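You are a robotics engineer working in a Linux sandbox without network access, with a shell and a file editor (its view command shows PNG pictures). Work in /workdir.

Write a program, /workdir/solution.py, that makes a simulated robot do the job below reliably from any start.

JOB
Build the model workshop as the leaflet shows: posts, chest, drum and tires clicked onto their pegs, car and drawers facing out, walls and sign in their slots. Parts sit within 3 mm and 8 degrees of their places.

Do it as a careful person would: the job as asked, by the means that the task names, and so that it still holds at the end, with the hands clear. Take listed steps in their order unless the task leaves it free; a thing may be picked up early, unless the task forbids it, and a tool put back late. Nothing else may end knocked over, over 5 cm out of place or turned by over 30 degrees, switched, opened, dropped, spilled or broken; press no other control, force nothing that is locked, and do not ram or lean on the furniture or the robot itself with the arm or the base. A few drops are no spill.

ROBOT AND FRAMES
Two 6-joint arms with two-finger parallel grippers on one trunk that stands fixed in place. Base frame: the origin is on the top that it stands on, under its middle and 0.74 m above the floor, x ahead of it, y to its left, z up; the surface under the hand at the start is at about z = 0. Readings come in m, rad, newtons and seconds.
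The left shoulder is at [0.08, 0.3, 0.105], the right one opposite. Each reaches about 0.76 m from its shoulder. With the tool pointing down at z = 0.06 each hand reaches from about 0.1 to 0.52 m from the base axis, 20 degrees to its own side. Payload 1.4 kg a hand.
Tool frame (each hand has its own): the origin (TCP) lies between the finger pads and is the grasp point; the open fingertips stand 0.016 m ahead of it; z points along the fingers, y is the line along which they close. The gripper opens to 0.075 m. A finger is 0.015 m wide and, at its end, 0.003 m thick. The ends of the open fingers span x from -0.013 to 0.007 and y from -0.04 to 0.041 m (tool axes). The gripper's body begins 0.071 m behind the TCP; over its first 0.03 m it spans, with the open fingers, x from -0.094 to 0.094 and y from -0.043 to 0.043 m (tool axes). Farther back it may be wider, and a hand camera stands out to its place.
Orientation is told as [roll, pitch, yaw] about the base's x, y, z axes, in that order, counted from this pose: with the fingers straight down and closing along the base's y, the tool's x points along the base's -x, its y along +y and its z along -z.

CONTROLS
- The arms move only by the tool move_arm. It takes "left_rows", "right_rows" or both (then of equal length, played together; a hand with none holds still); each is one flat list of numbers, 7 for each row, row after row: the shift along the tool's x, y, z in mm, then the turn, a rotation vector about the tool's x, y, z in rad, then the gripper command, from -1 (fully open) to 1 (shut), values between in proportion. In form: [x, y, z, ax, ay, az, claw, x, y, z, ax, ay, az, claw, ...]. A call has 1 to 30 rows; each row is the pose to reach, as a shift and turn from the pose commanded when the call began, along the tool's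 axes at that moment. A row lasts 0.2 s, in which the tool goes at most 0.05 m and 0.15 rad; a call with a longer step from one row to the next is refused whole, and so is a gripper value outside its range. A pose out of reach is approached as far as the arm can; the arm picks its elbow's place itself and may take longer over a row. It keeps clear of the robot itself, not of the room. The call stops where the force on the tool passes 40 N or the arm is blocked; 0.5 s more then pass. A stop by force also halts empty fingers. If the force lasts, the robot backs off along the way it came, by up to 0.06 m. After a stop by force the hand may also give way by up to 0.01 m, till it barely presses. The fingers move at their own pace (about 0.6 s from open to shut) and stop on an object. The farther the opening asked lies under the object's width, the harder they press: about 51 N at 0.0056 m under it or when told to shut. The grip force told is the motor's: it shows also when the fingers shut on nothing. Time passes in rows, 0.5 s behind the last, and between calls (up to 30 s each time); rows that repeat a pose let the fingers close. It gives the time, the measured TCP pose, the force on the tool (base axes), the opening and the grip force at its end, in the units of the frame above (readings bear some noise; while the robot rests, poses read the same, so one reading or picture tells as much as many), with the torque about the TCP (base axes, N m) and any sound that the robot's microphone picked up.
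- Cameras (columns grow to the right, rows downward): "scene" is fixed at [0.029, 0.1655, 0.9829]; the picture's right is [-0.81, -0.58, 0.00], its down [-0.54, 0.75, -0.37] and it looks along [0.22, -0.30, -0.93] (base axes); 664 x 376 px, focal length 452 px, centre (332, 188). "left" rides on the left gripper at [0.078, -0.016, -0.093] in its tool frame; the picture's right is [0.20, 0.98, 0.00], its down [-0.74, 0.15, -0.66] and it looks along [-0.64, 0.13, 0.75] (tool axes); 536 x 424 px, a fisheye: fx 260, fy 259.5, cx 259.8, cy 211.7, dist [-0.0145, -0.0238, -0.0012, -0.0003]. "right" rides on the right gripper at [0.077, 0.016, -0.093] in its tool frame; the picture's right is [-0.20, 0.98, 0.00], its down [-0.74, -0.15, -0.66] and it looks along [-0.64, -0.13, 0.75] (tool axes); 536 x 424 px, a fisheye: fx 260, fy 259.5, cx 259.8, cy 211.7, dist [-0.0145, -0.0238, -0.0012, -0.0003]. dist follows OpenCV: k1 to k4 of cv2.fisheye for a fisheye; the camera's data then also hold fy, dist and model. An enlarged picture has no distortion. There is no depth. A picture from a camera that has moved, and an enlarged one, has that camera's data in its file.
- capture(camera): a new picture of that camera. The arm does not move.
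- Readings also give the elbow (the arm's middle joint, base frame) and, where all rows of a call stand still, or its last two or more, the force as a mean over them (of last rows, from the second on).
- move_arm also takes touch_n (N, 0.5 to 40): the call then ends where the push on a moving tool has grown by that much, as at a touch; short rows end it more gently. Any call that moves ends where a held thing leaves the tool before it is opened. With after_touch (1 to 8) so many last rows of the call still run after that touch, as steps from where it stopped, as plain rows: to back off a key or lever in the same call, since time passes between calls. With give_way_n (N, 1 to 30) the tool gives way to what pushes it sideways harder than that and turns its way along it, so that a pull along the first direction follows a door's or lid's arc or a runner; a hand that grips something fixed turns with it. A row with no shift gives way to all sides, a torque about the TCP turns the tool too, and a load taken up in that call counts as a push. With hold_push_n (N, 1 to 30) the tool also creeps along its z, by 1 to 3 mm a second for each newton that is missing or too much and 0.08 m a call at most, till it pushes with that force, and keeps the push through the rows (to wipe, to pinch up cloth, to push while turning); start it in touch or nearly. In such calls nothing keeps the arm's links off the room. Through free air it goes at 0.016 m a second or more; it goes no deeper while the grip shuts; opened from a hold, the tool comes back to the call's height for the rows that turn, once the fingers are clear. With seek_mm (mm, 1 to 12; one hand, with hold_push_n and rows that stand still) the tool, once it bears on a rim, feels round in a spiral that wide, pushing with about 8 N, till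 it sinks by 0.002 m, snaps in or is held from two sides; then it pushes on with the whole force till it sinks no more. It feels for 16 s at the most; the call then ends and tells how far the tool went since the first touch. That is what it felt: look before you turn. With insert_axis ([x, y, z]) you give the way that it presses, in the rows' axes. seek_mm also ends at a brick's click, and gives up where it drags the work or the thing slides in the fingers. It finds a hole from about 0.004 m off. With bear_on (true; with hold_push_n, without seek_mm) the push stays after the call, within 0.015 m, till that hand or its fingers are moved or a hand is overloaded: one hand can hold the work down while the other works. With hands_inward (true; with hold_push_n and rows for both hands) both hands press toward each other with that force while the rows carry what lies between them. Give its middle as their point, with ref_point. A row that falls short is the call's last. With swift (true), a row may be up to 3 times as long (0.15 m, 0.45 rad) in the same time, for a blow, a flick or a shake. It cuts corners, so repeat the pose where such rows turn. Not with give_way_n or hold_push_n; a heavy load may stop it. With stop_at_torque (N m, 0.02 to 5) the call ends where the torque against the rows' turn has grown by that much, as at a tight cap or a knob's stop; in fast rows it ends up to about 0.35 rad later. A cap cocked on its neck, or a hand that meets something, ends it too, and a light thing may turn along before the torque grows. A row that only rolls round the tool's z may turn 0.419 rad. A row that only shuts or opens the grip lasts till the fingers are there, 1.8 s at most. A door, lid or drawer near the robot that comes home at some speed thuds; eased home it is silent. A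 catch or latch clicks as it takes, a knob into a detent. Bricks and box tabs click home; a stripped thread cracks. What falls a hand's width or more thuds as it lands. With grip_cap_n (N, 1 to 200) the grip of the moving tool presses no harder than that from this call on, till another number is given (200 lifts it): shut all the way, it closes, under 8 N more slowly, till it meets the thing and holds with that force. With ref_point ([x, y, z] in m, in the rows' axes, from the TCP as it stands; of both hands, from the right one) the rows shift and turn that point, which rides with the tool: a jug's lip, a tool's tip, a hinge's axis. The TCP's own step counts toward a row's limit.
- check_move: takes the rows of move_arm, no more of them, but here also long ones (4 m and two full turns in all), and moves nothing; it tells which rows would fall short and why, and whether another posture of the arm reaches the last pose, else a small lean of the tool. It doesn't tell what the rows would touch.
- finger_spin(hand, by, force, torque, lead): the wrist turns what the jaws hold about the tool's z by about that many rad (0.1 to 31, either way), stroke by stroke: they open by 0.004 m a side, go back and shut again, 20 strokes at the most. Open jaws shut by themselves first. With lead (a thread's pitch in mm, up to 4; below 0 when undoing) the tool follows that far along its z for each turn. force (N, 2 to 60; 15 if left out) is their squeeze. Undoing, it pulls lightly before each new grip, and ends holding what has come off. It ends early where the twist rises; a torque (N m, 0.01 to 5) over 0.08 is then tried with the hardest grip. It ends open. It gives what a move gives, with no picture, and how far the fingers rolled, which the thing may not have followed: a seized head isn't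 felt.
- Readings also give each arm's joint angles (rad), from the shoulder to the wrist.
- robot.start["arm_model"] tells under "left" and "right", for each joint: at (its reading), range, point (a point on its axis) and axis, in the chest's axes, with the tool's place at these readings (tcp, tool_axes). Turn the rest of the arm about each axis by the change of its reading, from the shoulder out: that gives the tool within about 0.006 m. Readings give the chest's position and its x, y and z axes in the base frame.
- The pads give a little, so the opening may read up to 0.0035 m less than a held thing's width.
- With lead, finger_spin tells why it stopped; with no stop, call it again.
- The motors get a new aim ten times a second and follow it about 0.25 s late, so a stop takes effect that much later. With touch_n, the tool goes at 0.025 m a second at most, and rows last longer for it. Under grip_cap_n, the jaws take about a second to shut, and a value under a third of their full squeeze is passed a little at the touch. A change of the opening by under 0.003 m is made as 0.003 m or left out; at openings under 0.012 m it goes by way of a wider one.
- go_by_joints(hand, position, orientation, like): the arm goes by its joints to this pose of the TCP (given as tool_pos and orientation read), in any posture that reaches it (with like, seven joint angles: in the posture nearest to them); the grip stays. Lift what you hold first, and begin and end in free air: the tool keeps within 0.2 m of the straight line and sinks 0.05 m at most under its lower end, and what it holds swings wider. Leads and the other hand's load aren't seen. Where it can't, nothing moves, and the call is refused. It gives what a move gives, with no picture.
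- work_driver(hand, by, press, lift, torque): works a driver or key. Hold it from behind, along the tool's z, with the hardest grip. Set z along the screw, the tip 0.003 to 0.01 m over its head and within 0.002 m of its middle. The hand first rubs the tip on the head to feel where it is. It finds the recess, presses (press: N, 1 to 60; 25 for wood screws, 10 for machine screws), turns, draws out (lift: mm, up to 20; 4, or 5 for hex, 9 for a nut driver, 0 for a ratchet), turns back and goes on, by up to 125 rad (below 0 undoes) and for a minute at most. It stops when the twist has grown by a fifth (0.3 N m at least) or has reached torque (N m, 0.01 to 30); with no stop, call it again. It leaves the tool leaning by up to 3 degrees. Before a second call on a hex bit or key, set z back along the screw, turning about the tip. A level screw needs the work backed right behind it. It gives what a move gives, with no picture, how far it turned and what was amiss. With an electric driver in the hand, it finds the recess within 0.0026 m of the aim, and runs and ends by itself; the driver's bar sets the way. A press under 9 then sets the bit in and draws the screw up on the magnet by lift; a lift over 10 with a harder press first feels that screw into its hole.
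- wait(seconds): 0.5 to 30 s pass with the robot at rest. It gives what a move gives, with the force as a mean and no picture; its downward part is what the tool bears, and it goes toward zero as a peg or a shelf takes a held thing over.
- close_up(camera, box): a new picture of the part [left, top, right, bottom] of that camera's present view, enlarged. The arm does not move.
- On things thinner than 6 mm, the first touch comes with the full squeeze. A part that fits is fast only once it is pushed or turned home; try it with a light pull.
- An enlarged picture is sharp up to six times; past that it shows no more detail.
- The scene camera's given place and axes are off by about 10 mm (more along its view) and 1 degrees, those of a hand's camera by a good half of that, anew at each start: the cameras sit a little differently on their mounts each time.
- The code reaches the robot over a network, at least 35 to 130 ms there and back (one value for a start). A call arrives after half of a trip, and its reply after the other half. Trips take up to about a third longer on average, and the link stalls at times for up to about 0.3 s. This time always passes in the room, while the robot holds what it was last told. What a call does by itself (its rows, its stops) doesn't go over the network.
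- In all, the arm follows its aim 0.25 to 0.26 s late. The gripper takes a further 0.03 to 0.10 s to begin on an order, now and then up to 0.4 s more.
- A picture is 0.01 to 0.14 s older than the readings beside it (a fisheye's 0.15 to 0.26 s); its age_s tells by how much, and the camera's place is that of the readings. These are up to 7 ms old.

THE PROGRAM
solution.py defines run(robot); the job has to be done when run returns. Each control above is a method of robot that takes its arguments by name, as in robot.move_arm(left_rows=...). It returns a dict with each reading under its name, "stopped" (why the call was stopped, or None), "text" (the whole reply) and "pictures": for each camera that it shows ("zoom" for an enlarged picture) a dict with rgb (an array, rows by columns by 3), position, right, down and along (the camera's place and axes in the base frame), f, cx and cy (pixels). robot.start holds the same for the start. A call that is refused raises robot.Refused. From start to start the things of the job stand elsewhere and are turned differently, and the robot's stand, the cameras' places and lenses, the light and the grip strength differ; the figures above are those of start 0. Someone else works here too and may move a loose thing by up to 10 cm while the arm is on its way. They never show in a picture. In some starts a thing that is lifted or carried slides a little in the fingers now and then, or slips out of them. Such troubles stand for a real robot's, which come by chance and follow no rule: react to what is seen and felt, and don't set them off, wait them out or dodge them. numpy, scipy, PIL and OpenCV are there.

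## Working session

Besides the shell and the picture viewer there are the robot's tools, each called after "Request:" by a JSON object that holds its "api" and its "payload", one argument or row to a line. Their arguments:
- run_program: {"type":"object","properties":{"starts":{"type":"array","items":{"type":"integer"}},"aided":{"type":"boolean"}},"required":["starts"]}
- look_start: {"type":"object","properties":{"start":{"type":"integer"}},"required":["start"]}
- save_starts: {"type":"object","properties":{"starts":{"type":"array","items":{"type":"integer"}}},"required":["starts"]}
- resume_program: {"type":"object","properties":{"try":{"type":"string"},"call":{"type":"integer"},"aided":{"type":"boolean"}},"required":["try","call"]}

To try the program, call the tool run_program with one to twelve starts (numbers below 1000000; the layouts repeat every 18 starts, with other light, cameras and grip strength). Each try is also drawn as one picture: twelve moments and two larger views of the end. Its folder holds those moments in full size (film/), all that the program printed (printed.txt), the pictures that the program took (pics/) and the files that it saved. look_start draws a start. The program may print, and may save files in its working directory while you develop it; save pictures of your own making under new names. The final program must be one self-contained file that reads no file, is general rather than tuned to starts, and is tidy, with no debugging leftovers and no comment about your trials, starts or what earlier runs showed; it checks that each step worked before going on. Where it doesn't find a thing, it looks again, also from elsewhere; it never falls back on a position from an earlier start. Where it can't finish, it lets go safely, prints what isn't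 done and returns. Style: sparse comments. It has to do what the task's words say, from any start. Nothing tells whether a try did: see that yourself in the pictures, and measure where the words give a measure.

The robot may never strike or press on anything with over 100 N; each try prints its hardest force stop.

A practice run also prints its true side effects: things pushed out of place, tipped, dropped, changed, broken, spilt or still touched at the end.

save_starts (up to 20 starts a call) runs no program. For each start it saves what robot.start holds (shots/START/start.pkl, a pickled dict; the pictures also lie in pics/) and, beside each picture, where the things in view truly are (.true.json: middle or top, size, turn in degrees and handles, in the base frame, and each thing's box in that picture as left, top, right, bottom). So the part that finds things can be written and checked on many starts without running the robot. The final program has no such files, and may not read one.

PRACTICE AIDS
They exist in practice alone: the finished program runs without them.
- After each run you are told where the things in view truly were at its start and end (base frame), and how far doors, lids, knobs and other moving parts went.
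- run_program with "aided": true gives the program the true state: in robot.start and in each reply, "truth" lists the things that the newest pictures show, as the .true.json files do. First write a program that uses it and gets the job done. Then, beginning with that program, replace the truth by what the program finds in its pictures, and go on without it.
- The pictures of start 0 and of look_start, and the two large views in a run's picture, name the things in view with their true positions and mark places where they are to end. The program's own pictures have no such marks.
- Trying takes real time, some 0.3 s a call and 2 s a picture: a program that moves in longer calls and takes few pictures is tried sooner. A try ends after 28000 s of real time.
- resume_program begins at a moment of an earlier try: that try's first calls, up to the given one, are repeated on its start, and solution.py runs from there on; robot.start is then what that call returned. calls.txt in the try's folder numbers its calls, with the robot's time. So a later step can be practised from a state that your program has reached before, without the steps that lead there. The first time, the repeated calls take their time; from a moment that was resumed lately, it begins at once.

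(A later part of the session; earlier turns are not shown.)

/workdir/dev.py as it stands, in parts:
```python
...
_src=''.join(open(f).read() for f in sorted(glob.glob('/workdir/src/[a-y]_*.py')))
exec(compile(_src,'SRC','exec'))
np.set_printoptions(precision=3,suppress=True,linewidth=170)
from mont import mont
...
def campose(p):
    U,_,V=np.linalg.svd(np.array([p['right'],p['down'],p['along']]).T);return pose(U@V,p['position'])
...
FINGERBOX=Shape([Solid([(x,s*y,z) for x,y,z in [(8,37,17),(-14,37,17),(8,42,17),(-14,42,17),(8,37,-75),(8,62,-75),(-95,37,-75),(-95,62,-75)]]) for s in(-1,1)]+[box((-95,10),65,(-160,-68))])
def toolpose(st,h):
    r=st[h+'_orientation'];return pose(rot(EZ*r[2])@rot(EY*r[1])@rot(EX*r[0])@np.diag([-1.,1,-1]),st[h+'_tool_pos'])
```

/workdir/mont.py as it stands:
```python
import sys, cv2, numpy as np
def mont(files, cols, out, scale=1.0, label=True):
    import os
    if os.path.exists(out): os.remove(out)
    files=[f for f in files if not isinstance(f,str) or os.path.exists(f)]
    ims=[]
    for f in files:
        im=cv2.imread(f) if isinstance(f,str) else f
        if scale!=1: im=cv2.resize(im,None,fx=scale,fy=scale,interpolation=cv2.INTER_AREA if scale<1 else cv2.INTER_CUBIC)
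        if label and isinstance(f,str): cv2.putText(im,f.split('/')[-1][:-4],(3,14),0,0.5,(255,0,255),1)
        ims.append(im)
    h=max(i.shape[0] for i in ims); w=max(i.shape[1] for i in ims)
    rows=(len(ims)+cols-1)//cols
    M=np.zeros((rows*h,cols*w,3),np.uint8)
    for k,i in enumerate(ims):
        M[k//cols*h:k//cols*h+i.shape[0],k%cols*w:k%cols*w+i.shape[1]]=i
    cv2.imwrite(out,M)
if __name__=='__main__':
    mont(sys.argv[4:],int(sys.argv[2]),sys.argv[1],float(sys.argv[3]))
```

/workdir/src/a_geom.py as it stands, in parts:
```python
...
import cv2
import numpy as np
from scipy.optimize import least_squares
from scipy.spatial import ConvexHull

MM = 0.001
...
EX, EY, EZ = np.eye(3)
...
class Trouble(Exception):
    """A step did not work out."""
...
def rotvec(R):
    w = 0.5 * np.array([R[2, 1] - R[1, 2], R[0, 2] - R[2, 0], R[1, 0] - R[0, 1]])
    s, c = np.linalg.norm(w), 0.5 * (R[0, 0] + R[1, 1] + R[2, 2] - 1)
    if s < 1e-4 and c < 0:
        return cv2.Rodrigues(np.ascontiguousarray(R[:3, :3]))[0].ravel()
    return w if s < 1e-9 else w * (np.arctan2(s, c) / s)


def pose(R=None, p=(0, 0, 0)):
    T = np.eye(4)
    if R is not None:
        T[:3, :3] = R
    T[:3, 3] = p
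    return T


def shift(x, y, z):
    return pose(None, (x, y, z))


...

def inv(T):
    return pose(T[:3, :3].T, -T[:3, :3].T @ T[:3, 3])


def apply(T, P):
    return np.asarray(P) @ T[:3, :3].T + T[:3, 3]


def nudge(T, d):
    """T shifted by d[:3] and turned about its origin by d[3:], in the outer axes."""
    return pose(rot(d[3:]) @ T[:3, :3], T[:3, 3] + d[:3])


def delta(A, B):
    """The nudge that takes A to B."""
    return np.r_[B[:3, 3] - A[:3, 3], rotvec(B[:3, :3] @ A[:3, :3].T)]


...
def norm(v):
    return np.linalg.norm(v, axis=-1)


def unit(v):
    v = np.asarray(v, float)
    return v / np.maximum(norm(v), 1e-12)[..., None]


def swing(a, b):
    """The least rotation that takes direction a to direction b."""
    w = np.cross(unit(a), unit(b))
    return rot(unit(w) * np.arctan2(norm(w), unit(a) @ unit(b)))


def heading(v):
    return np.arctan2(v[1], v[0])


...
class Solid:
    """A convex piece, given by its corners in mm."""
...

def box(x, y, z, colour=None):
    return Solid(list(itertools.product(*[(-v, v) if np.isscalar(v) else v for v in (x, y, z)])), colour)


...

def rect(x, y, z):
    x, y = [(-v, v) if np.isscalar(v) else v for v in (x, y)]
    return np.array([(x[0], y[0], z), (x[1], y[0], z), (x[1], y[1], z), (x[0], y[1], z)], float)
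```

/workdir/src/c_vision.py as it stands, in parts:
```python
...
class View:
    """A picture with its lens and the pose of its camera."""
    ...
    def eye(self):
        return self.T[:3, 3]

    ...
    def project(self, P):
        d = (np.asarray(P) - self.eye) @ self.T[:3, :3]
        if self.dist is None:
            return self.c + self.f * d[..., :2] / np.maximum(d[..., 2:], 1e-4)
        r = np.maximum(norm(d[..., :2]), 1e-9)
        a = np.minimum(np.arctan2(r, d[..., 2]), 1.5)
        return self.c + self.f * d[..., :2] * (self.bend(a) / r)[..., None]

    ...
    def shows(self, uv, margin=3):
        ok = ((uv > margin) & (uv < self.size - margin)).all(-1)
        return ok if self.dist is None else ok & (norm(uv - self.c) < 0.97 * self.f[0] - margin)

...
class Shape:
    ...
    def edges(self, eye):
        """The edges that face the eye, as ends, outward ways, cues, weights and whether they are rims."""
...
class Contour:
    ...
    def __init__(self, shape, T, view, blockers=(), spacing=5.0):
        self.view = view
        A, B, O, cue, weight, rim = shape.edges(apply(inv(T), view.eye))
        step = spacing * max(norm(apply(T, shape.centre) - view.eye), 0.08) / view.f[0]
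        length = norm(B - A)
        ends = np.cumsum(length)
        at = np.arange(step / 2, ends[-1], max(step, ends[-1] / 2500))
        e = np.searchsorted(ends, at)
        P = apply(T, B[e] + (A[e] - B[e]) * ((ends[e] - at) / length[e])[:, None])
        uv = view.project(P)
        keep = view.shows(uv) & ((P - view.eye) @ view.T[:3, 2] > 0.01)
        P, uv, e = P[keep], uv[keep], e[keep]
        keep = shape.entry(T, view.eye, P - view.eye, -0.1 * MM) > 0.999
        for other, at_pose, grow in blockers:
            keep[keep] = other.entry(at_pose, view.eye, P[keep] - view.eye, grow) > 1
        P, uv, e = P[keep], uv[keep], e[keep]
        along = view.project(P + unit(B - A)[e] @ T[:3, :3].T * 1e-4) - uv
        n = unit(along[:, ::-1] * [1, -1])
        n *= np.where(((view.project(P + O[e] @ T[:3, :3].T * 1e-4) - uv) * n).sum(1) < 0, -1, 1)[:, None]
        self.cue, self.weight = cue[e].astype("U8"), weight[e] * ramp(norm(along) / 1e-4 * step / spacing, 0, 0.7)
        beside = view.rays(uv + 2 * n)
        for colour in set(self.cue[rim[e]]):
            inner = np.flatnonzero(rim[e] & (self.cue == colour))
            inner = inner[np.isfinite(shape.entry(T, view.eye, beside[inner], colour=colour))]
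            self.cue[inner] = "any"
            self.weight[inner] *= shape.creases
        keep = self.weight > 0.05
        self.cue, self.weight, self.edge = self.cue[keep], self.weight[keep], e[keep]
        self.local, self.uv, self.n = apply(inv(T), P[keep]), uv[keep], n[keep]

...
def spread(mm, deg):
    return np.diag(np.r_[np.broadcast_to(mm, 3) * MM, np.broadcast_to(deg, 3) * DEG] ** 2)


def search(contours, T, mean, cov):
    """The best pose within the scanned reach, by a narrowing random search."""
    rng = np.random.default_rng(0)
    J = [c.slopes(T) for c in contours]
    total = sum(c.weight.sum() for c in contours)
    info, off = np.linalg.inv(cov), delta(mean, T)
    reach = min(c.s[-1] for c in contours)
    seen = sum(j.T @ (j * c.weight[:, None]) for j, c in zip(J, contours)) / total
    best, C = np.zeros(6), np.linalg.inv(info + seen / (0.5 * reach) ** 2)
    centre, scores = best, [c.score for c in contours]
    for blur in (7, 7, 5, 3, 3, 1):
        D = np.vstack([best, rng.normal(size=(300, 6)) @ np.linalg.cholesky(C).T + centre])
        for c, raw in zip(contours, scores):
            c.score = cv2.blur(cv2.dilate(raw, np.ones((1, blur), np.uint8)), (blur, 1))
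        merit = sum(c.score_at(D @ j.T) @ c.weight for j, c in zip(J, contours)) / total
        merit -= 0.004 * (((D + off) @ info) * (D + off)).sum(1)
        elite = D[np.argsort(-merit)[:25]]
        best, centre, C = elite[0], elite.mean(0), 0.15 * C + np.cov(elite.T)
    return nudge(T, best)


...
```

View /workdir/v/a.png

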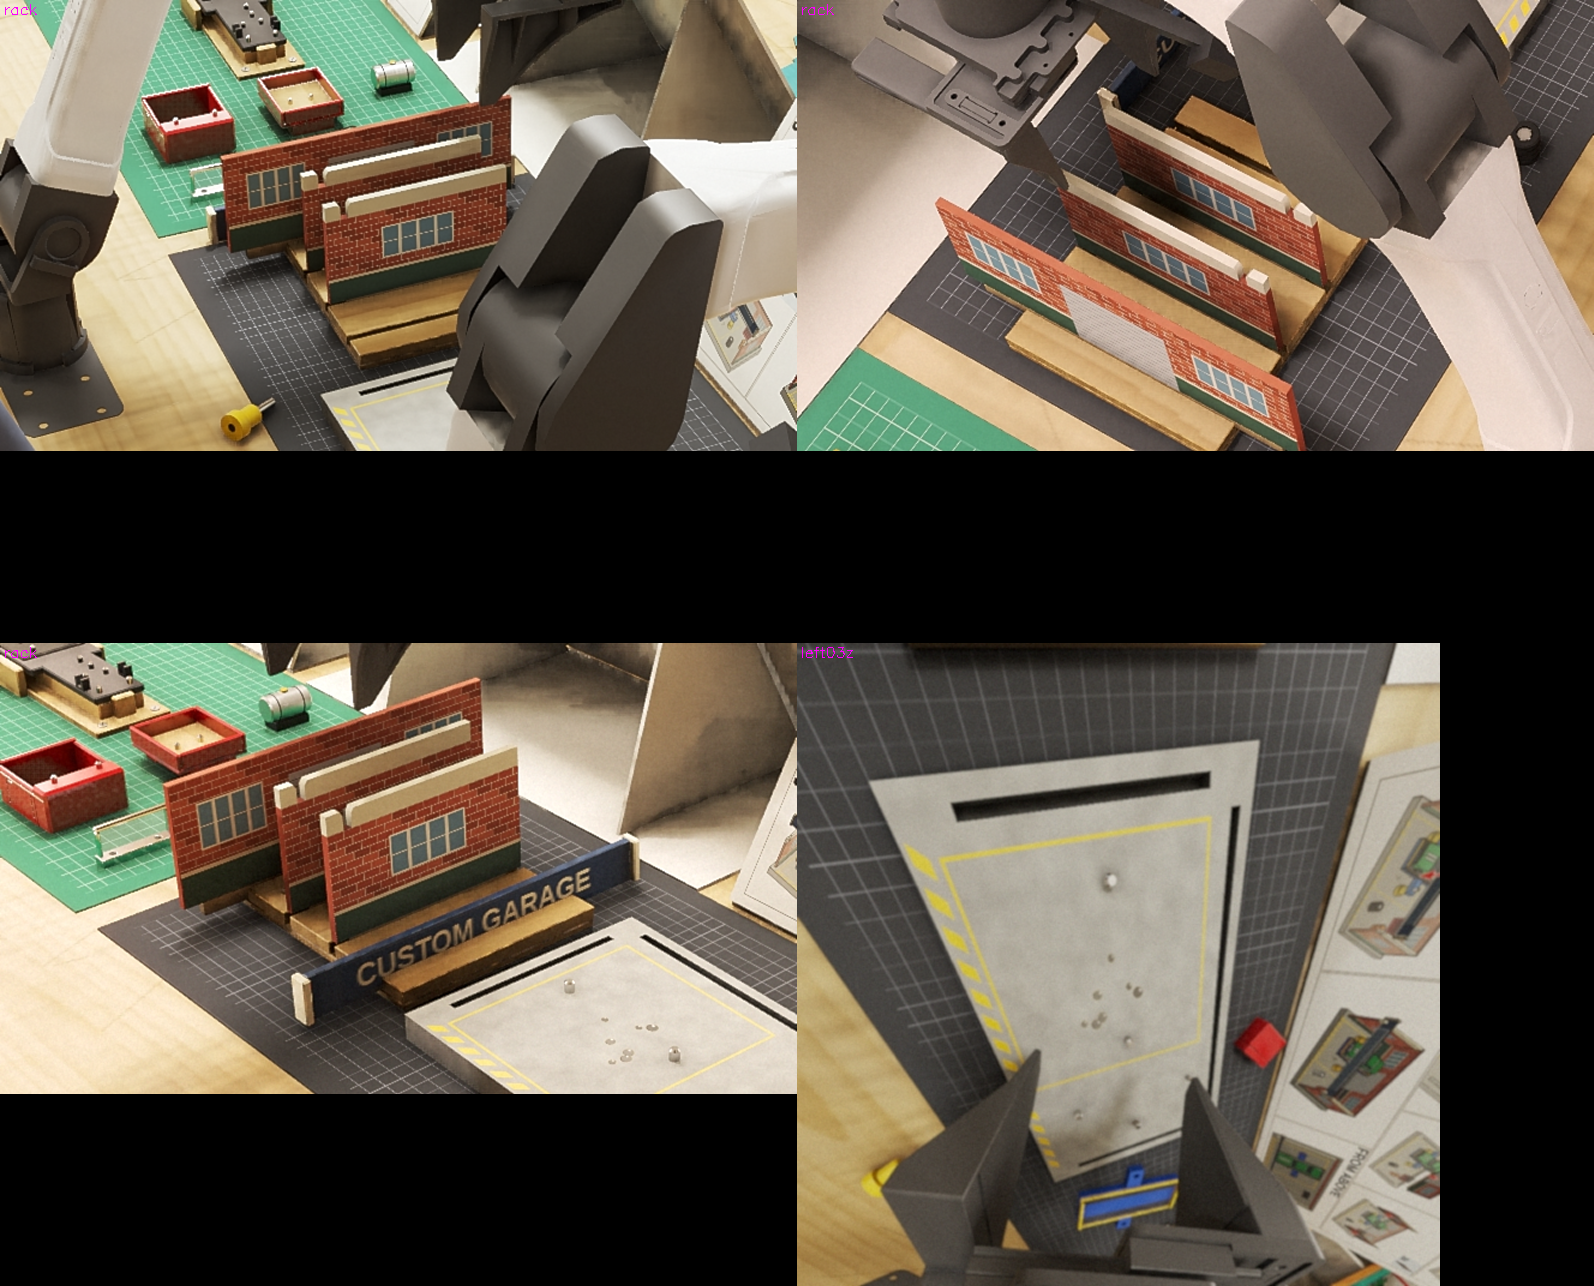

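```bash
cd /workdir && python3 - <<'E'
s=open('src/a_geom.py').read()
s=s.replace('''def pose(R=None, p=(0, 0, 0)):
    T = np.eye(4)
    if R is not None:
        T[:3, :3] = R
    T[:3, 3] = p
    return T
''','''def about(axis, a):
    """Rotations about a base axis, for an angle or an array of them."""
    i, j = (axis + 1) % 3, (axis + 2) % 3
    R = np.zeros(np.shape(a) + (3, 3))
    R[..., axis, axis] = 1
    R[..., i, i] = R[..., j, j] = np.cos(a)
    R[..., i, j], R[..., j, i] = -np.sin(a), np.sin(a)
    return R


def pose(R=np.eye(3), p=(0, 0, 0)):
    T = np.zeros(np.broadcast_shapes(np.shape(R)[:-2], np.shape(p)[:-1]) + (4, 4))
    T[..., :3, :3], T[..., :3, 3], T[..., 3, 3] = R, p, 1
    return T
''')
s=s.replace('''    return pose(None, (x, y, z))''','''    return pose(p=(x, y, z))''')
s=s.replace('''def inv(T):
    return pose(T[:3, :3].T, -T[:3, :3].T @ T[:3, 3])


''','')
s=s.replace("import numpy as np\n","import numpy as np\nfrom numpy.linalg import inv\n")
s=s.replace('''def rect(x, y, z):
    x, y = [(-v, v) if np.isscalar(v) else v for v in (x, y)]
''','''def rect(x, y, z):
    x, y = span(x), span(y)
''')
s=s.replace('''def box(x, y, z, colour=None):
    return Solid(list(itertools.product(*[(-v, v) if np.isscalar(v) else v for v in (x, y, z)])), colour)
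''','''def span(v):
    return (-v, v) if np.isscalar(v) else v


def box(x, y, z, colour=None):
    return Solid(list(itertools.product(span(x), span(y), span(z))), colour)
''')
s=s.rstrip()+'''


class Block:
    """A box that is in the way, given by its extents (mm) in the frame T."""

    def __init__(self, x, y, z, T=np.eye(4), owner=None):
        self.extents, self.owner = (x, y, z), owner
        ends = np.sort([span(x), span(y), span(z)]) * MM
        self.T, self.half = T @ shift(*ends.mean(1)), (ends[:, 1] - ends[:, 0]) / 2
        reach = np.abs(self.T[:3, :3]) @ self.half
        self.lo, self.hi = self.T[:3, 3] - reach, self.T[:3, 3] + reach

    def gap(self, P):
        d = np.abs((P - self.T[:3, 3]) @ self.T[:3, :3]) - self.half
        return norm(np.maximum(d, 0)) + np.minimum(d.max(-1), 0)

    def skin(self, spacing):
        """Points all over the box, in the outer frame."""
        axes = [np.linspace(-h, h, int(np.ceil(2 * h / spacing)) + 1) for h in self.half]
        P = np.array(list(itertools.product(*axes)))
        return apply(self.T, P[(np.abs(P) > self.half - 1e-9).any(1)])
'''
open('src/a_geom.py','w').write(s)
s=open('src/c_vision.py').read().replace('np.linalg.inv','inv')
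open('src/c_vision.py','w').write(s)
E
cat > src/b_arm.py <<'E'


# ---------------------------------------------------------------- the arms' geometry (the left mirrors the right)

DOWN = np.diag([-1.0, 1, -1])
MIRROR = np.diag([1.0, -1, 1, 1])
BASE = np.array([0.06, -0.3, 0.105])
SHOULDER, LINKS, KINK = 0.02, np.array([0.264, 0.2522, 0.074]), 0.2401
WRIST_TO_TCP = np.array([0.044, 0, 0.1663])
Q_LOW = np.array([-1.7, -1.2, 0.45, -1.45, 0.45, -2.02])
Q_HIGH = np.array([2.0, 1.95, 2.75, 1.51, 2.69, 2.02])
OPEN = 0.075
TABLE = 0.002
FAR = 0.04
# A finger's back edge and thickness (mm) at stations along the tool's z; its front edge is straight.
FINGER_Z = (-66, -54, -52, -46, -33, -13, -8, 16)
FINGER_BACK = (-94, -94, -87, -67, -47, -27, -23, -4)
FINGER_THICK = (22, 22, 22, 20.5, 15.5, 7.5, 5.5, 3)
FINGER_FRONT = 6.5


def side(hand):
    return 1 if hand == "right" else -1


def chain(hand, Q):
    """The tool's pose, and the shoulder, elbow, wrist joints and wrist motor, for joint angles Q."""
    Q = np.asarray(Q, float)
    pitch = np.cumsum(Q[..., 1:4], -1) - [0, KINK, 0]
    steps = np.stack([np.sin(pitch), 0 * pitch, np.cos(pitch)], -1) * LINKS[:, None]
    steps = np.concatenate([0 * steps[..., :1, :] + [SHOULDER, 0, 0], steps], -2)
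    swivel = about(2, Q[..., 0])
    joints = BASE + np.cumsum(steps, -2) @ np.swapaxes(swivel, -1, -2)
    wrist = swivel @ about(1, pitch[..., 2] - np.pi)
    R = wrist @ about(0, np.pi / 2 - Q[..., 4]) @ about(2, -Q[..., 5]) @ DOWN
    T = pose(R, joints[..., 3, :] + R @ WRIST_TO_TCP)
    joints = np.concatenate([joints, joints[..., 3:, :] + 0.045 * wrist[..., None, :, 0]], -2)
    return (T, joints) if hand == "right" else (MIRROR @ T @ MIRROR, joints * [1, -1, 1])


def forward(hand, Q):
    return chain(hand, Q)[0]


def inverse(hand, T):
    """Joint angles for tool poses; the elbow comes out straight for those beyond reach."""
    T = T if hand == "right" else MIRROR @ T @ MIRROR
    W = T[..., :3, 3] - T[..., :3, :3] @ WRIST_TO_TCP - BASE
    q1 = np.arctan2(W[..., 1], W[..., 0])
    N = about(2, -q1) @ T[..., :3, :3] @ DOWN
    lean = np.arctan2(N[..., 0, 2], N[..., 2, 2])
    out = norm(W[..., :2]) - SHOULDER + LINKS[2] * np.sin(lean)
    up = W[..., 2] + LINKS[2] * np.cos(lean)
    a, b = LINKS[:2]
    bend = np.arccos(np.clip((out ** 2 + up ** 2 - a * a - b * b) / (2 * a * b), -1, 1))
    q2 = np.arctan2(out, up) - np.arctan2(b * np.sin(bend), a + b * np.cos(bend))
    q5 = np.arcsin(np.clip(N[..., 1, 2], -1, 1)) + np.pi / 2
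    return np.stack([q1, q2, bend + KINK, lean + np.pi - q2 - bend - KINK, q5,
                     np.arctan2(-N[..., 1, 0], N[..., 1, 1])], -1)


def finger_points():
    """Points on a finger; y counts outward from its pad."""
    points = []
    for z in (16, 12.5, 9, 5, 1, -3, -8, -13, -19, -26, -33, -40, -46, -54, -66):
        back, thick = np.interp(z, FINGER_Z, FINGER_BACK), np.interp(z, FINGER_Z, FINGER_THICK)
        n = int((FINGER_FRONT - back) / (5 if z > -10 else 11)) + 2
        points += [(x, y, z) for x in np.linspace(back, FINGER_FRONT, n) for y in (0, thick)]
    return np.array(points) * MM


FINGER = finger_points()


def hand_balls(hand, opening):
    """Balls that cover the hand, as rows of x, y, z and radius in the tool's frame."""
    finger = np.c_[FINGER + [0, opening / 2, 0], np.zeros(len(FINGER))]
    plate = [(x, y, -76, 14) for x in (-82, -57, -31, -6) for y in (-32, -11, 11, 32)]
    motor = [(-44, 0, z, 34) for z in (-105, -130, -155, -175)] + [(-83, y, -99, 15) for y in (-6, 6)]
    camera = [(x, side(hand) * (x + 15) * 0.17, -122 + (x + 15) * 0.12, 9) for x in range(0, 70, 12)]
    camera.append((88, side(hand) * 18, -107, 17))
    return np.vstack([finger, finger * [1, -1, 1, 1], np.array(plate + motor + camera) * MM])


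def arm_balls(joints):
    """Balls that cover the links, for rows of joint places."""
    stations = [(0, 0.6, 55), (0, 0.8, 55), (1, 0, 60), (1, 0.2, 75), (1, 0.4, 70), (1, 0.6, 60), (1, 0.8, 55),
                (2, 0, 52), (2, 0.5, 48), (3, 0, 45), (3, 1, 42)]
    k, part, radius = np.array(stations).T
    a, b = joints[..., k.astype(int), :], joints[..., k.astype(int) + 1, :]
    return a + (b - a) * part[:, None], radius * MM


def least_gap(P, radii, blocks, floor):
    """For each row of balls, its least distance from the blocks and the floor, up to FAR."""
    gaps = np.minimum((P[..., 2] - radii).min(1) - floor, FAR)
    rows, r = np.repeat(np.arange(len(P)), P.shape[1]), np.tile(radii, len(P))
    P = P.reshape(-1, 3)
    lo, hi = (P - (r + FAR)[:, None]).T.copy(), (P + (r + FAR)[:, None]).T.copy()
    least, most = lo.min(1), hi.max(1)
    for b in blocks:
        if (b.hi > least).all() and (b.lo < most).all():
            near = np.flatnonzero((lo[2] < b.hi[2]) & (lo[1] < b.hi[1]) & (hi[1] > b.lo[1])
                                  & (lo[0] < b.hi[0]) & (hi[0] > b.lo[0]))
            np.minimum.at(gaps, rows[near], b.gap(P[near]) - r[near])
    return gaps


def between(a, b, step=0.025):
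    return np.linspace(a, b, int(np.abs(b - a).max() / step) + 2)


def route(start, goal, gaps, margin, rng):
    """Joint waypoints that keep the margin, or less of it near the ends; None if none are found."""
    ends = np.array([start, goal])
    slack = gaps(ends) - 1.5 * MM

    def free(a, b):
        Q = between(a, b)
        need = np.minimum(margin, (slack + 0.03 * np.maximum(norm(Q[:, None] - ends) - 0.1, 0)).min(1))
        return all((gaps(Q[k::3]) >= need[k::3]).all() for k in range(min(3, len(Q))))

    def shorten(path):
        kept = [0]
        while kept[-1] < len(path) - 1:
            i = kept[-1]
            kept.append(next(j for j in range(len(path) - 1, i, -1) if j == i + 1 or free(path[i], path[j])))
        return [path[i] for i in kept]

    if free(start, goal):
        return [start, goal]
    for back, up in ((0.1, 0), (0.2, 0), (0.15, 0.15), (0.35, 0), (0.3, 0.3), (0.55, 0.1)):
        a, b = np.clip(ends - [0, back, up, -up, 0, 0], Q_LOW, Q_HIGH - 0.05)
        if free(start, a) and free(b, goal) and free(a, b):
            return shorten([start, a, b, goal])
    trees = [([start], [0]), ([goal], [0])]
    lo, hi = np.maximum(ends.min(0) - 0.8, Q_LOW + 0.05), np.minimum(ends.max(0) + 0.8, Q_HIGH - 0.05)
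    for k in range(700):
        target, tips = rng.uniform(lo, hi), []
        for nodes, parents in trees[::1 if k % 2 else -1]:
            i = norm(np.array(nodes) - target).argmin()
            if not tips:
                target = nodes[i] + unit(target - nodes[i]) * rng.uniform(0.1, 0.7)
            if not free(nodes[i], target):
                break
            nodes.append(target)
            parents.append(i)
            tips.append(i)
        if len(tips) == 2:
            halves = []
            for nodes, parents in trees:
                line = [len(nodes) - 1]
                while line[-1]:
                    line.append(parents[line[-1]])
                halves.append([nodes[i] for i in line])
            return shorten(halves[0][::-1] + halves[1][1:])
    return None
E
cat > src/e_motion.py <<'E'


# ---------------------------------------------------------------- moving and looking

def camera_pose(picture):
    U, _, V = np.linalg.svd(np.array([picture["right"], picture["down"], picture["along"]]).T)
    return pose(U @ V, picture["position"])


class Arm:
    """One arm. Its poses are true ones: the readings, corrected by the calibration."""

    def __init__(self, cell, hand):
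        self.cell, self.robot, self.hand = cell, cell.robot, hand
        self.offsets, self.gains = np.zeros(6), np.ones(3)
        self.opening, self.held, self.grasp = OPEN, None, None
        self.read(self.robot.start)
        self.fisheye = {k: v for k, v in self.robot.start["pictures"][hand].items()}
        self.given_mount = inv(self.reading) @ camera_pose(self.fisheye)
        self.mount = self.given_mount
        self.lens = View(self.fisheye, np.eye(4))

    def read(self, reply):
        roll, pitch, yaw = reply[self.hand + "_orientation"]
        self.reading = pose(about(2, yaw) @ about(1, pitch) @ about(0, roll) @ DOWN, reply[self.hand + "_tool_pos"])
        self.width = reply[self.hand + "_width"]
        self.force = np.array(reply[self.hand + "_contact_force"])

    @property
    def q(self):
        return inverse(self.hand, self.reading) + self.offsets

    @property
    def T(self):
        return forward(self.hand, self.q)

    def room(self, Q):
        """How far the joints stay from their limits."""
        return np.minimum(Q - self.offsets - Q_LOW, Q_HIGH - Q + self.offsets).min(-1)

    def gaps(self, Q, opening=None, load=None, blocks=None):
        """The least distance of the arm, and of the load's points (tool frame), from what is in the way."""
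        balls = hand_balls(self.hand, self.opening if opening is None else opening)
        if load is not None:
            balls = np.vstack([balls, np.c_[load, np.zeros(len(load))]])
        T, joints = chain(self.hand, Q)
        links, radii = arm_balls(joints)
        P = np.concatenate([balls[:, :3] @ np.swapaxes(T[:, :3, :3], 1, 2) + T[:, None, :3, 3], links], 1)
        blocks = self.cell.blocks(self) if blocks is None else blocks
        return least_gap(P, np.r_[balls[:, 3], radii], blocks, TABLE)

    def load(self):
        return None if self.held is None else apply(inv(self.grasp), self.held.kind.skin)

    def blocks(self):
        """This arm as it stands in the other's way."""
        T, joints = chain(self.hand, self.q)
        out = [Block((-100, 105), 65, (-200, 16), T)]
        for a, b, half in zip(joints, joints[1:], (45, 60, 40, 40)):
            out.append(Block(half, half, (-35, norm(b - a) / MM + 35), pose(swing(EZ, b - a), a)))
        if self.held is not None:
            out += [Block(*b.extents, T @ inv(self.grasp)) for b in self.held.kind.blocks]
        return out

    def play(self, poses, **options):
        """One call through these true poses."""
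        claw = float(np.clip(1 - 2 * self.opening / OPEN, -1, 1))
        told = forward(self.hand, inverse(self.hand, np.array(poses)) - self.offsets)
        rows = [[*(D[:3, 3] / MM), *rotvec(D[:3, :3]), claw] for D in inv(self.reading) @ told]
        return self.call(rows, **options)

    def call(self, rows, **options):
        reply = self.robot.move_arm(**{self.hand + "_rows": [float(v) for v in np.ravel(rows)]}, **options)
        self.cell.hear(reply)
        return reply

    def follow(self, path):
        """Goes along joint waypoints, easing in and out of each call."""
        Q = np.vstack([between(a, b, 0.01)[1:] for a, b in zip(path, path[1:])])
        while len(Q):
            Q = np.vstack([between(self.q, Q[0], 0.01), Q[1:]])
            T = forward(self.hand, Q)
            turns = np.arccos(np.clip(((T[1:, :3, :3] * T[:-1, :3, :3]).sum((1, 2)) - 1) / 2, -1, 1))
            cost = np.maximum.reduce([norm(np.diff(T[:, :3, 3], axis=0)) / 0.035, turns / 0.12,
                                      np.abs(np.diff(Q, axis=0)).max(1) / 0.13])
            s = np.r_[0, np.cumsum(cost + 1e-9)]
            last = np.searchsorted(s, 23, "right") - 1
            n = int(s[last]) + 3
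            speed = np.minimum(np.minimum(np.arange(1, n + 1), np.arange(n, 0, -1)), 2.5)
            at = np.cumsum(speed) / speed.sum() * s[last]
            rows = np.stack([np.interp(at, s, column) for column in Q.T], 1)
            reply = self.play(forward(self.hand, np.vstack([rows, rows[-1]])))
            if reply["stopped"] or norm(self.T[:3, 3] - T[last, :3, 3]) > 0.02:
                raise Trouble(f"the {self.hand} arm was held up on its way")
            Q = Q[last + 1:]

    def travel(self, q, margin=0.018):
        blocks, load = self.cell.blocks(self), self.load()
        path = route(self.q, q, lambda Q: self.gaps(Q, load=load, blocks=blocks), margin, self.cell.rng)
        if path is None:
            raise Trouble(f"no free way for the {self.hand} arm")
        self.follow(path)

    def slide(self, T, step=0.012, rest=1, **options):
        """Goes straight to the pose."""
        start = self.T
        d = delta(start, T)
        n = int(min(max(norm(d[:3]) / step, norm(d[3:]) / 0.08), 26)) + 1
        reply = self.play([nudge(start, d * min(k / n, 1)) for k in range(1, n + rest + 1)], **options)
        if reply["stopped"] and not options:
            raise Trouble(f"the {self.hand} hand ran into something")
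        return reply

    def settle(self, T, point=(0, 0, 0), tolerance=0.5 * MM, tries=4):
        """Corrects the pose till it is right at a point of the tool's frame."""
        for _ in range(tries):
            now = self.T
            if norm(apply(now, point) - apply(T, point)) < tolerance and norm(delta(now, T)[3:]) < 8 * tolerance:
                return
            self.slide(T)

    def grip(self, opening, rows=4):
        self.opening = opening
        return self.play([self.T] * rows)

    def view(self, points=None, least=90):
        """A new picture from the hand, enlarged on these points."""
        if points is None:
            picture = self.robot.capture(camera=self.hand)["pictures"][self.hand]
        else:
            uv = self.lens.project(apply(inv(self.T @ self.mount), points))
            lo, hi = np.clip(uv.min(0), 0, self.lens.size), np.clip(uv.max(0), 0, self.lens.size)
            half = np.clip((hi - lo).max(), least, 330) / 2
            middle = np.clip((lo + hi) / 2, half + [35, 0], self.lens.size - half - [50, 0])
            frame = [int(round(v)) for v in np.r_[middle - half, middle + half]]
            picture = self.robot.close_up(camera=self.hand, box=frame)["pictures"]["zoom"]
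        q = inverse(self.hand, camera_pose(picture) @ inv(self.given_mount))
        view = View(picture, forward(self.hand, q + self.offsets) @ self.mount, self.gains)
        view.arm, view.q, view.width = self, q, self.width
        return view
E
```

```text
(no output)
```

```bash
cd /workdir && cat >> src/e_motion.py <<'E'

    def vantages(self, target, distance, cost, count=1, margin=0.025, owner=None, blocks=None):
        """Joint angles from which the camera has a free view of the target, cheapest first.

        cost takes the camera poses and the joint angles."""
        rng, n = self.cell.rng, 5000
        R = about(2, rng.uniform(-np.pi, np.pi, n)) @ about(1, rng.uniform(-0.7, 0.6, n))
        R = R @ about(0, rng.uniform(-0.7, 0.7, n)) @ DOWN
        up = rng.uniform(0.15, 0.5, n)
        sight = np.c_[np.zeros(n), -np.sin(up), np.cos(up)] * rng.uniform(*distance, (n, 1))
        T = pose(R, target - (R @ apply(self.mount, sight)[..., None])[..., 0])
        Q = inverse(self.hand, T)
        ok = self.room(Q) > 0.03
        Q, eyes = Q[ok], T[ok] @ self.mount
        order = np.argsort(cost(eyes, Q))
        blocks = self.cell.blocks(self) if blocks is None else blocks
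        screens = [b for b in blocks if b.owner != "unknown" and b.gap(target) > 2 * MM
                   and (owner is None or b.owner is not owner)]
        found = []
        for batch in np.array_split(order, len(order) // 60 + 1):
            if len(found) >= count or not len(batch):
                break
            line = target + (eyes[batch, None, :3, 3] - target) * np.linspace(0.04, 0.8, 40)[:, None]
            clear = least_gap(line, np.zeros(40), screens, -1) > 3 * MM
            found += list(Q[batch][clear & (self.gaps(Q[batch], load=self.load(), blocks=blocks) > margin)])
        return np.array(found[:count]).reshape(-1, 6)

    def effort(self, Q):
        return np.abs(Q - self.q).max(-1)
E
cat > src/f_calib.py <<'E'


# ---------------------------------------------------------------- calibration

SLAB_TOP = 0.0185
PLAY = np.array([0.07, 0.07, 0.07, 0.15, 0.15, 0.15]) * DEG


def flatten(view, middle, half, z, pixel):
    """Where the cells of a square grid on the level z lie in the picture, and which of them it shows."""
    steps = (np.arange(2 * int(half / pixel) + 1) - int(half / pixel)) * pixel
    x, y = np.meshgrid(middle[0] + steps, middle[1] + steps)
    P = np.stack([x, y, np.full_like(x, z)], -1)
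    uv = view.project(P)
    return P, uv, view.shows(uv) & ((P - view.eye) @ view.T[:3, 2] > 0.02)


def slab_guesses(view):
    """Poses of the pale rectangles of the slab's size that stand out most."""
    pixel = 4 * MM
    P, uv, shown = flatten(view, (0.3, 0), 0.42, SLAB_TOP, pixel)
    pale = np.sqrt(view.read("smooth", uv).min(-1))
    pale = np.where(shown, pale, np.median(pale[shown])).astype(np.float32)
    x, y = np.meshgrid(*[np.arange(-42, 43) * pixel] * 2)
    found = []
    for yaw in np.arange(0, 180, 5) * DEG:
        edge = np.maximum(np.abs(x * np.cos(yaw) + y * np.sin(yaw)) - 0.12, np.abs(y * np.cos(yaw) - x * np.sin(yaw)) - 0.08)
        inner, outer = edge < 0, (edge > 0) & (edge < 0.02)
        contrast = cv2.filter2D(pale, -1, np.float32(inner / inner.sum() - outer / outer.sum()))
        for i, j in np.argwhere(contrast == cv2.dilate(contrast, np.ones((25, 25), np.uint8))):
            found.append((contrast[i, j], yaw, P[i, j]))
    kept = []
    for _, yaw, p in sorted(found, key=lambda f: -f[0]):
        if len(kept) < 3 and all(norm(p - other) > 0.06 for _, other in kept):
            kept.append((yaw, p))
    return [pose(about(2, yaw + flip), p) for yaw, p in kept for flip in (0, np.pi)]


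def twists(hand, Q, point):
    """How a frame at the point, riding on the tool, moves with each joint."""
    T = forward(hand, Q)
    D = (forward(hand, Q[..., None, :] + 1e-6 * np.eye(6)) @ inv(T)[..., None, :, :] - np.eye(4)) / 1e-6
    turns = np.stack([D[..., 2, 1], D[..., 0, 2], D[..., 1, 0]], -1)
    return np.swapaxes(np.concatenate([(D @ np.r_[point, 1])[..., :3], turns], -1), -1, -2)


class Calibration:
    """The joints' offsets and the cameras' mounts, from sightings of the slab and of the fingers."""

    PRIOR = np.tile(np.r_[[2 * DEG] * 6, [5 * MM] * 3, [0.6 * DEG] * 3], 2)

    def __init__(self, arms):
        self.arms, self.sights, self.fingers, self.moves = arms, [], [], []
        self.x, self.cov, self.slab = np.zeros(24), np.diag(np.r_[self.PRIOR, [1] * 6] ** 2), None

    def add_slab(self, view, found):
        J = twists(view.arm.hand, view.q, found.T[:3, 3]) * PLAY
        weight = inv(np.linalg.cholesky(found.cov + J @ J.T + spread(0.15, 0.05)))
        self.sights.append((view.arm, view.q, inv(view.T) @ found.T, weight))
        best = self.solve(self.moves)
        if best[0] > 25 + 8 * len(self.sights):
            for k in set(range(1, len(self.sights))) - set(self.moves):
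                other = self.solve(self.moves + [k])
                best = min(best, (other[0] + 30, *other[1:]), key=lambda s: s[0])
        self.adopt(*best)

    def add_fingers(self, arm, mount):
        self.fingers.append((arm, mount))
        self.adopt(*self.solve(self.moves))

    def part(self, x, arm):
        x = x[12 * HANDS.index(arm.hand):]
        return x[:6], nudge(arm.given_mount, x[6:12])

    def solve(self, moves):
        epochs = np.searchsorted(sorted(moves), np.arange(len(self.sights)), "right")

        def seen(x, k):
            arm, q, X, _ = self.sights[k]
            offsets, mount = self.part(x, arm)
            return forward(arm.hand, q + offsets) @ mount @ X

        firsts = [seen(self.x, k) for k in [0] + sorted(moves)]
        firsts = [pose(about(2, heading(T[:, 0])), (*T[:2, 3], SLAB_TOP)) for T in firsts]

        def misses(x):
            slabs = x[24:].reshape(-1, 6)
            out = [x[:24] / self.PRIOR, (slabs[:, 2:5] / [1 * MM, 0.3 * DEG, 0.3 * DEG]).ravel()]
            for k, e in enumerate(epochs):
                out.append(self.sights[k][3] @ delta(nudge(firsts[e], slabs[e]), seen(x, k)))
            for arm, mount in self.fingers:
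                out.append(delta(inv(mount) @ self.part(x, arm)[1], np.eye(4)) * 0
                           + delta(np.eye(4), mount @ inv(self.part(x, arm)[1])) / np.r_[[0.25 * MM] * 3, [0.4 * DEG] * 3])
            return np.concatenate(out)

        s = least_squares(misses, np.r_[self.x, np.zeros(6 * len(firsts))], x_scale=0.01, max_nfev=12)
        last = np.r_[:24, len(s.x) - 6:len(s.x)]
        return 2 * s.cost, moves, s.x[:24], nudge(firsts[-1], s.x[-6:]), inv(s.jac.T @ s.jac)[np.ix_(last, last)]

    def adopt(self, misfit, moves, x, slab, cov):
        self.misfit, self.moves, self.x, self.slab, self.cov = misfit, moves, x, slab, cov
        for arm in self.arms:
            arm.offsets, arm.mount = self.part(x, arm)

    def doubt(self, arm, Q):
        """The covariance of the slab's pose as it would be seen from these joint angles."""
        T = forward(arm.hand, Q)
        R, lever = T[:, :3, :3], self.slab[:3, 3] - (T @ arm.mount)[:, :3, 3]
        J = np.zeros((len(Q), 6, 30))
        k = 12 * HANDS.index(arm.hand)
        J[:, :, k:k + 6] = twists(arm.hand, Q, self.slab[:3, 3])
        J[:, :3, k + 6:k + 9] = J[:, 3:, k + 9:k + 12] = R
        J[:, :3, k + 9:k + 12] = np.cross(R, lever[..., None], axis=1)
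        J[:, :, 24:] = -np.eye(6)
        return J @ self.cov @ np.swapaxes(J, 1, 2) + spread(0.6, 0.17)
E
python3 - <<'E'
s=open('/workdir/src/f_calib.py').read()
s=s.replace('''                out.append(delta(inv(mount) @ self.part(x, arm)[1], np.eye(4)) * 0
                           + delta(np.eye(4), mount @ inv(self.part(x, arm)[1])) / np.r_[[0.25 * MM] * 3, [0.4 * DEG] * 3])
''','''                off = delta(np.eye(4), mount @ inv(self.part(x, arm)[1]))
                out.append(off / np.repeat([0.25 * MM, 0.4 * DEG], 3))
''')
open('/workdir/src/f_calib.py','w').write(s)
E
cat > t5.py <<'E'
from dev import *
import json
n=0
for run in ('007_start13','007_start0','007_start10'):
    L=load('runs/'+run)
    for name,p in L.items():
        if name[:4] in('left','righ') and name[-1]!='z' and int(name[-2:])%3==0:
            v=View(p,campose(p));t0=time.time()
            G=slab_guesses(v);t1=time.time()
            F=[fit(SLAB,T,spread((12,12,10),3),[v],[(FINGERBOX,toolpose(p['state'],name[:-2]),3*MM)],reach=(30,20,10,5,3)) for T in G]
            print(run,name,[round(f.share,2) for f in F],round(t1-t0,2),round(time.time()-t1,2))
E
python3 t5.py
```

```text
007_start13 right00 [np.float64(0.48), np.float64(0.94), np.float64(0.33), np.float64(0.37), np.float64(0.15), np.float64(0.17)] 0.49 0.39Traceback (most recent call last):
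  File "/workdir/t5.py", line 10, in <module>
    F=[fit(SLAB,T,spread((12,12,10),3),[v],[(FINGERBOX,toolpose(p['state'],name[:-2]),3*MM)],reach=(30,20,10,5,3)) for T in G]
       ~~~^^^^^^^^^^^^^^^^^^^^^^^^^^^^^^^^^^^^^^^^^^^^^^^^^^^^^^^^^^^^^^^^^^^^^^^^^^^^^^^^^^^^^^^^^^^^^^^^^^^^^^^^
  File "SRC", line 589, in fit
  File "SRC", line 482, in __init__
IndexError: invalid index to scalar variable.
```

```bash
cd /workdir && python3 - <<'E'
s=open('dev.py').read()
s=s.replace("exec(compile(_src,'SRC','exec'))","open('/tmp/src.py','w').write(_src);exec(compile(_src,'/tmp/src.py','exec'))")
s=s.replace("np.set_printoptions(precision=3,suppress=True,linewidth=170)","np.set_printoptions(precision=3,suppress=True,linewidth=170,legacy='1.25')")
open('dev.py','w').write(s)
E
python3 t5.py 2>&1 | tail -8
```

```text
       ~~~^^^^^^^^^^^^^^^^^^^^^^^^^^^^^^^^^^^^^^^^^^^^^^^^^^^^^^^^^^^^^^^^^^^^^^^^^^^^^^^^^^^^^^^^^^^^^^^^^^^^^^^^
  File "/tmp/src.py", line 589, in fit
    contours = [Contour(shape, T, v, blockers, 7.0 if r > 6 else 4.0) for v in views]
                ~~~~~~~^^^^^^^^^^^^^^^^^^^^^^^^^^^^^^^^^^^^^^^^^^^^^^
  File "/tmp/src.py", line 482, in __init__
    P = apply(T, B[e] + (A[e] - B[e]) * ((ends[e] - at) / length[e])[:, None])
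                                                          ~~~~~~^^^
IndexError: invalid index to scalar variable.
```

```bash
cd /workdir && python3 - <<'E'
s=open('src/c_vision.py').read()
s=s.replace('''        self.view = view
        A, B, O, cue, weight, rim = shape.edges(apply(inv(T), view.eye))
''','''        self.view, self.uv = view, ()
        A, B, O, cue, weight, rim = shape.edges(apply(inv(T), view.eye))
        if not len(A):
            return
''')
open('src/c_vision.py','w').write(s)
E
python3 t5.py 2>&1 | tail -40
```

```text
007_start13 right00 [0.48, 0.94, 0.33, 0.37, 0.15, 0.17] 0.38 0.35
007_start13 right03 [0.46, 0.84, 0.0, 0.0, 0.19, 0.2] 0.53 0.26
007_start13 right06 [0.34, 0.37, 0.36, 0.36, 0.43, 0.32] 0.72 0.32
007_start13 right09 [0.41, 0.33, 0.32, 0.31, 0.46, 0.87] 0.8 0.37
007_start13 right12 [0.53, 0.94, 0.17, 0.16, 0.17, 0.16] 0.65 0.32
007_start13 left00 [0.5, 0.9, 0.23, 0.21, 0.28, 0.15] 0.53 0.34
007_start13 left03 [0.3, 0.95, 0.25, 0.26, 0.0, 0.0] 0.86 0.24
007_start13 left06 [0.34, 0.24, 0.43, 0.97, 0.2, 0.16] 0.75 0.35
007_start13 left09 [0.42, 0.86, 0.3, 0.26, 0.29, 0.25] 0.69 0.33
007_start13 left12 [0.23, 0.23, 0.21, 0.44, 0.0, 0.0] 0.47 0.17
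007_start0 right00 [0.43, 0.94, 0.14, 0.15, 0.17, 0.15] 0.41 0.33
007_start0 right03 [0.41, 0.79, 0.21, 0.19, 0.32, 0.0] 0.47 0.28
007_start0 right06 [0.42, 0.92, 0.01, 0.01, 0.01, 0.04] 0.7 0.27
007_start0 right09 [0.43, 0.97, 0.26, 0.21, 0.14, 0.13] 0.87 0.37
007_start0 right12 [0.32, 0.24, 0.46, 0.97, 0.37, 0.27] 0.88 0.33
007_start0 left00 [0.44, 0.88, 0.08, 0.06, 0.1, 0.1] 0.28 0.34
007_start0 left03 [0.44, 0.94, 0.15, 0.14, 0.18, 0.18] 0.84 0.36
007_start0 left06 [0.4, 0.8, 0.27, 0.27, 0.18, 0.19] 0.82 0.37
007_start0 left09 [0.4, 0.93, 0.29, 0.0, 0.16, 0.2] 0.69 0.25
007_start0 left12 [0.44, 0.95, 0.0, 0.0, 0.0, 0.0] 0.54 0.17
007_start10 right00 [0.41, 0.84, 0.5, 0.46, 0.23, 0.17] 0.4 0.34
007_start10 right03 [0.22, 0.0, 0.35, 0.82, 0.0, 0.0] 0.47 0.24
007_start10 right06 [0.48, 0.77, 0.48, 0.47, 0.23, 0.31] 0.85 0.34
007_start10 right09 [0.4, 0.82, 0.23, 0.21, 0.2, 0.21] 0.75 0.33
007_start10 right12 [0.21, 0.89, 0.0, 0.2, 0.3, 0.27] 1.04 0.33
007_start10 left00 [0.47, 0.97, 0.24, 0.24, 0.04, 0.0] 0.58 0.31
007_start10 left03 [0.51, 0.97, 0.35, 0.42, 0.31, 0.27] 0.89 0.34
007_start10 left06 [0.33, 0.28, 0.49, 0.98, 0.42, 0.39] 0.9 0.4
007_start10 left09 [0.46, 0.92, 0.37, 0.27, 0.0, 0.0] 0.91 0.32
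007_start10 left12 [0.16, 0.0, 0.37, 0.0, 0.34, 0.0] 0.69 0.1
```

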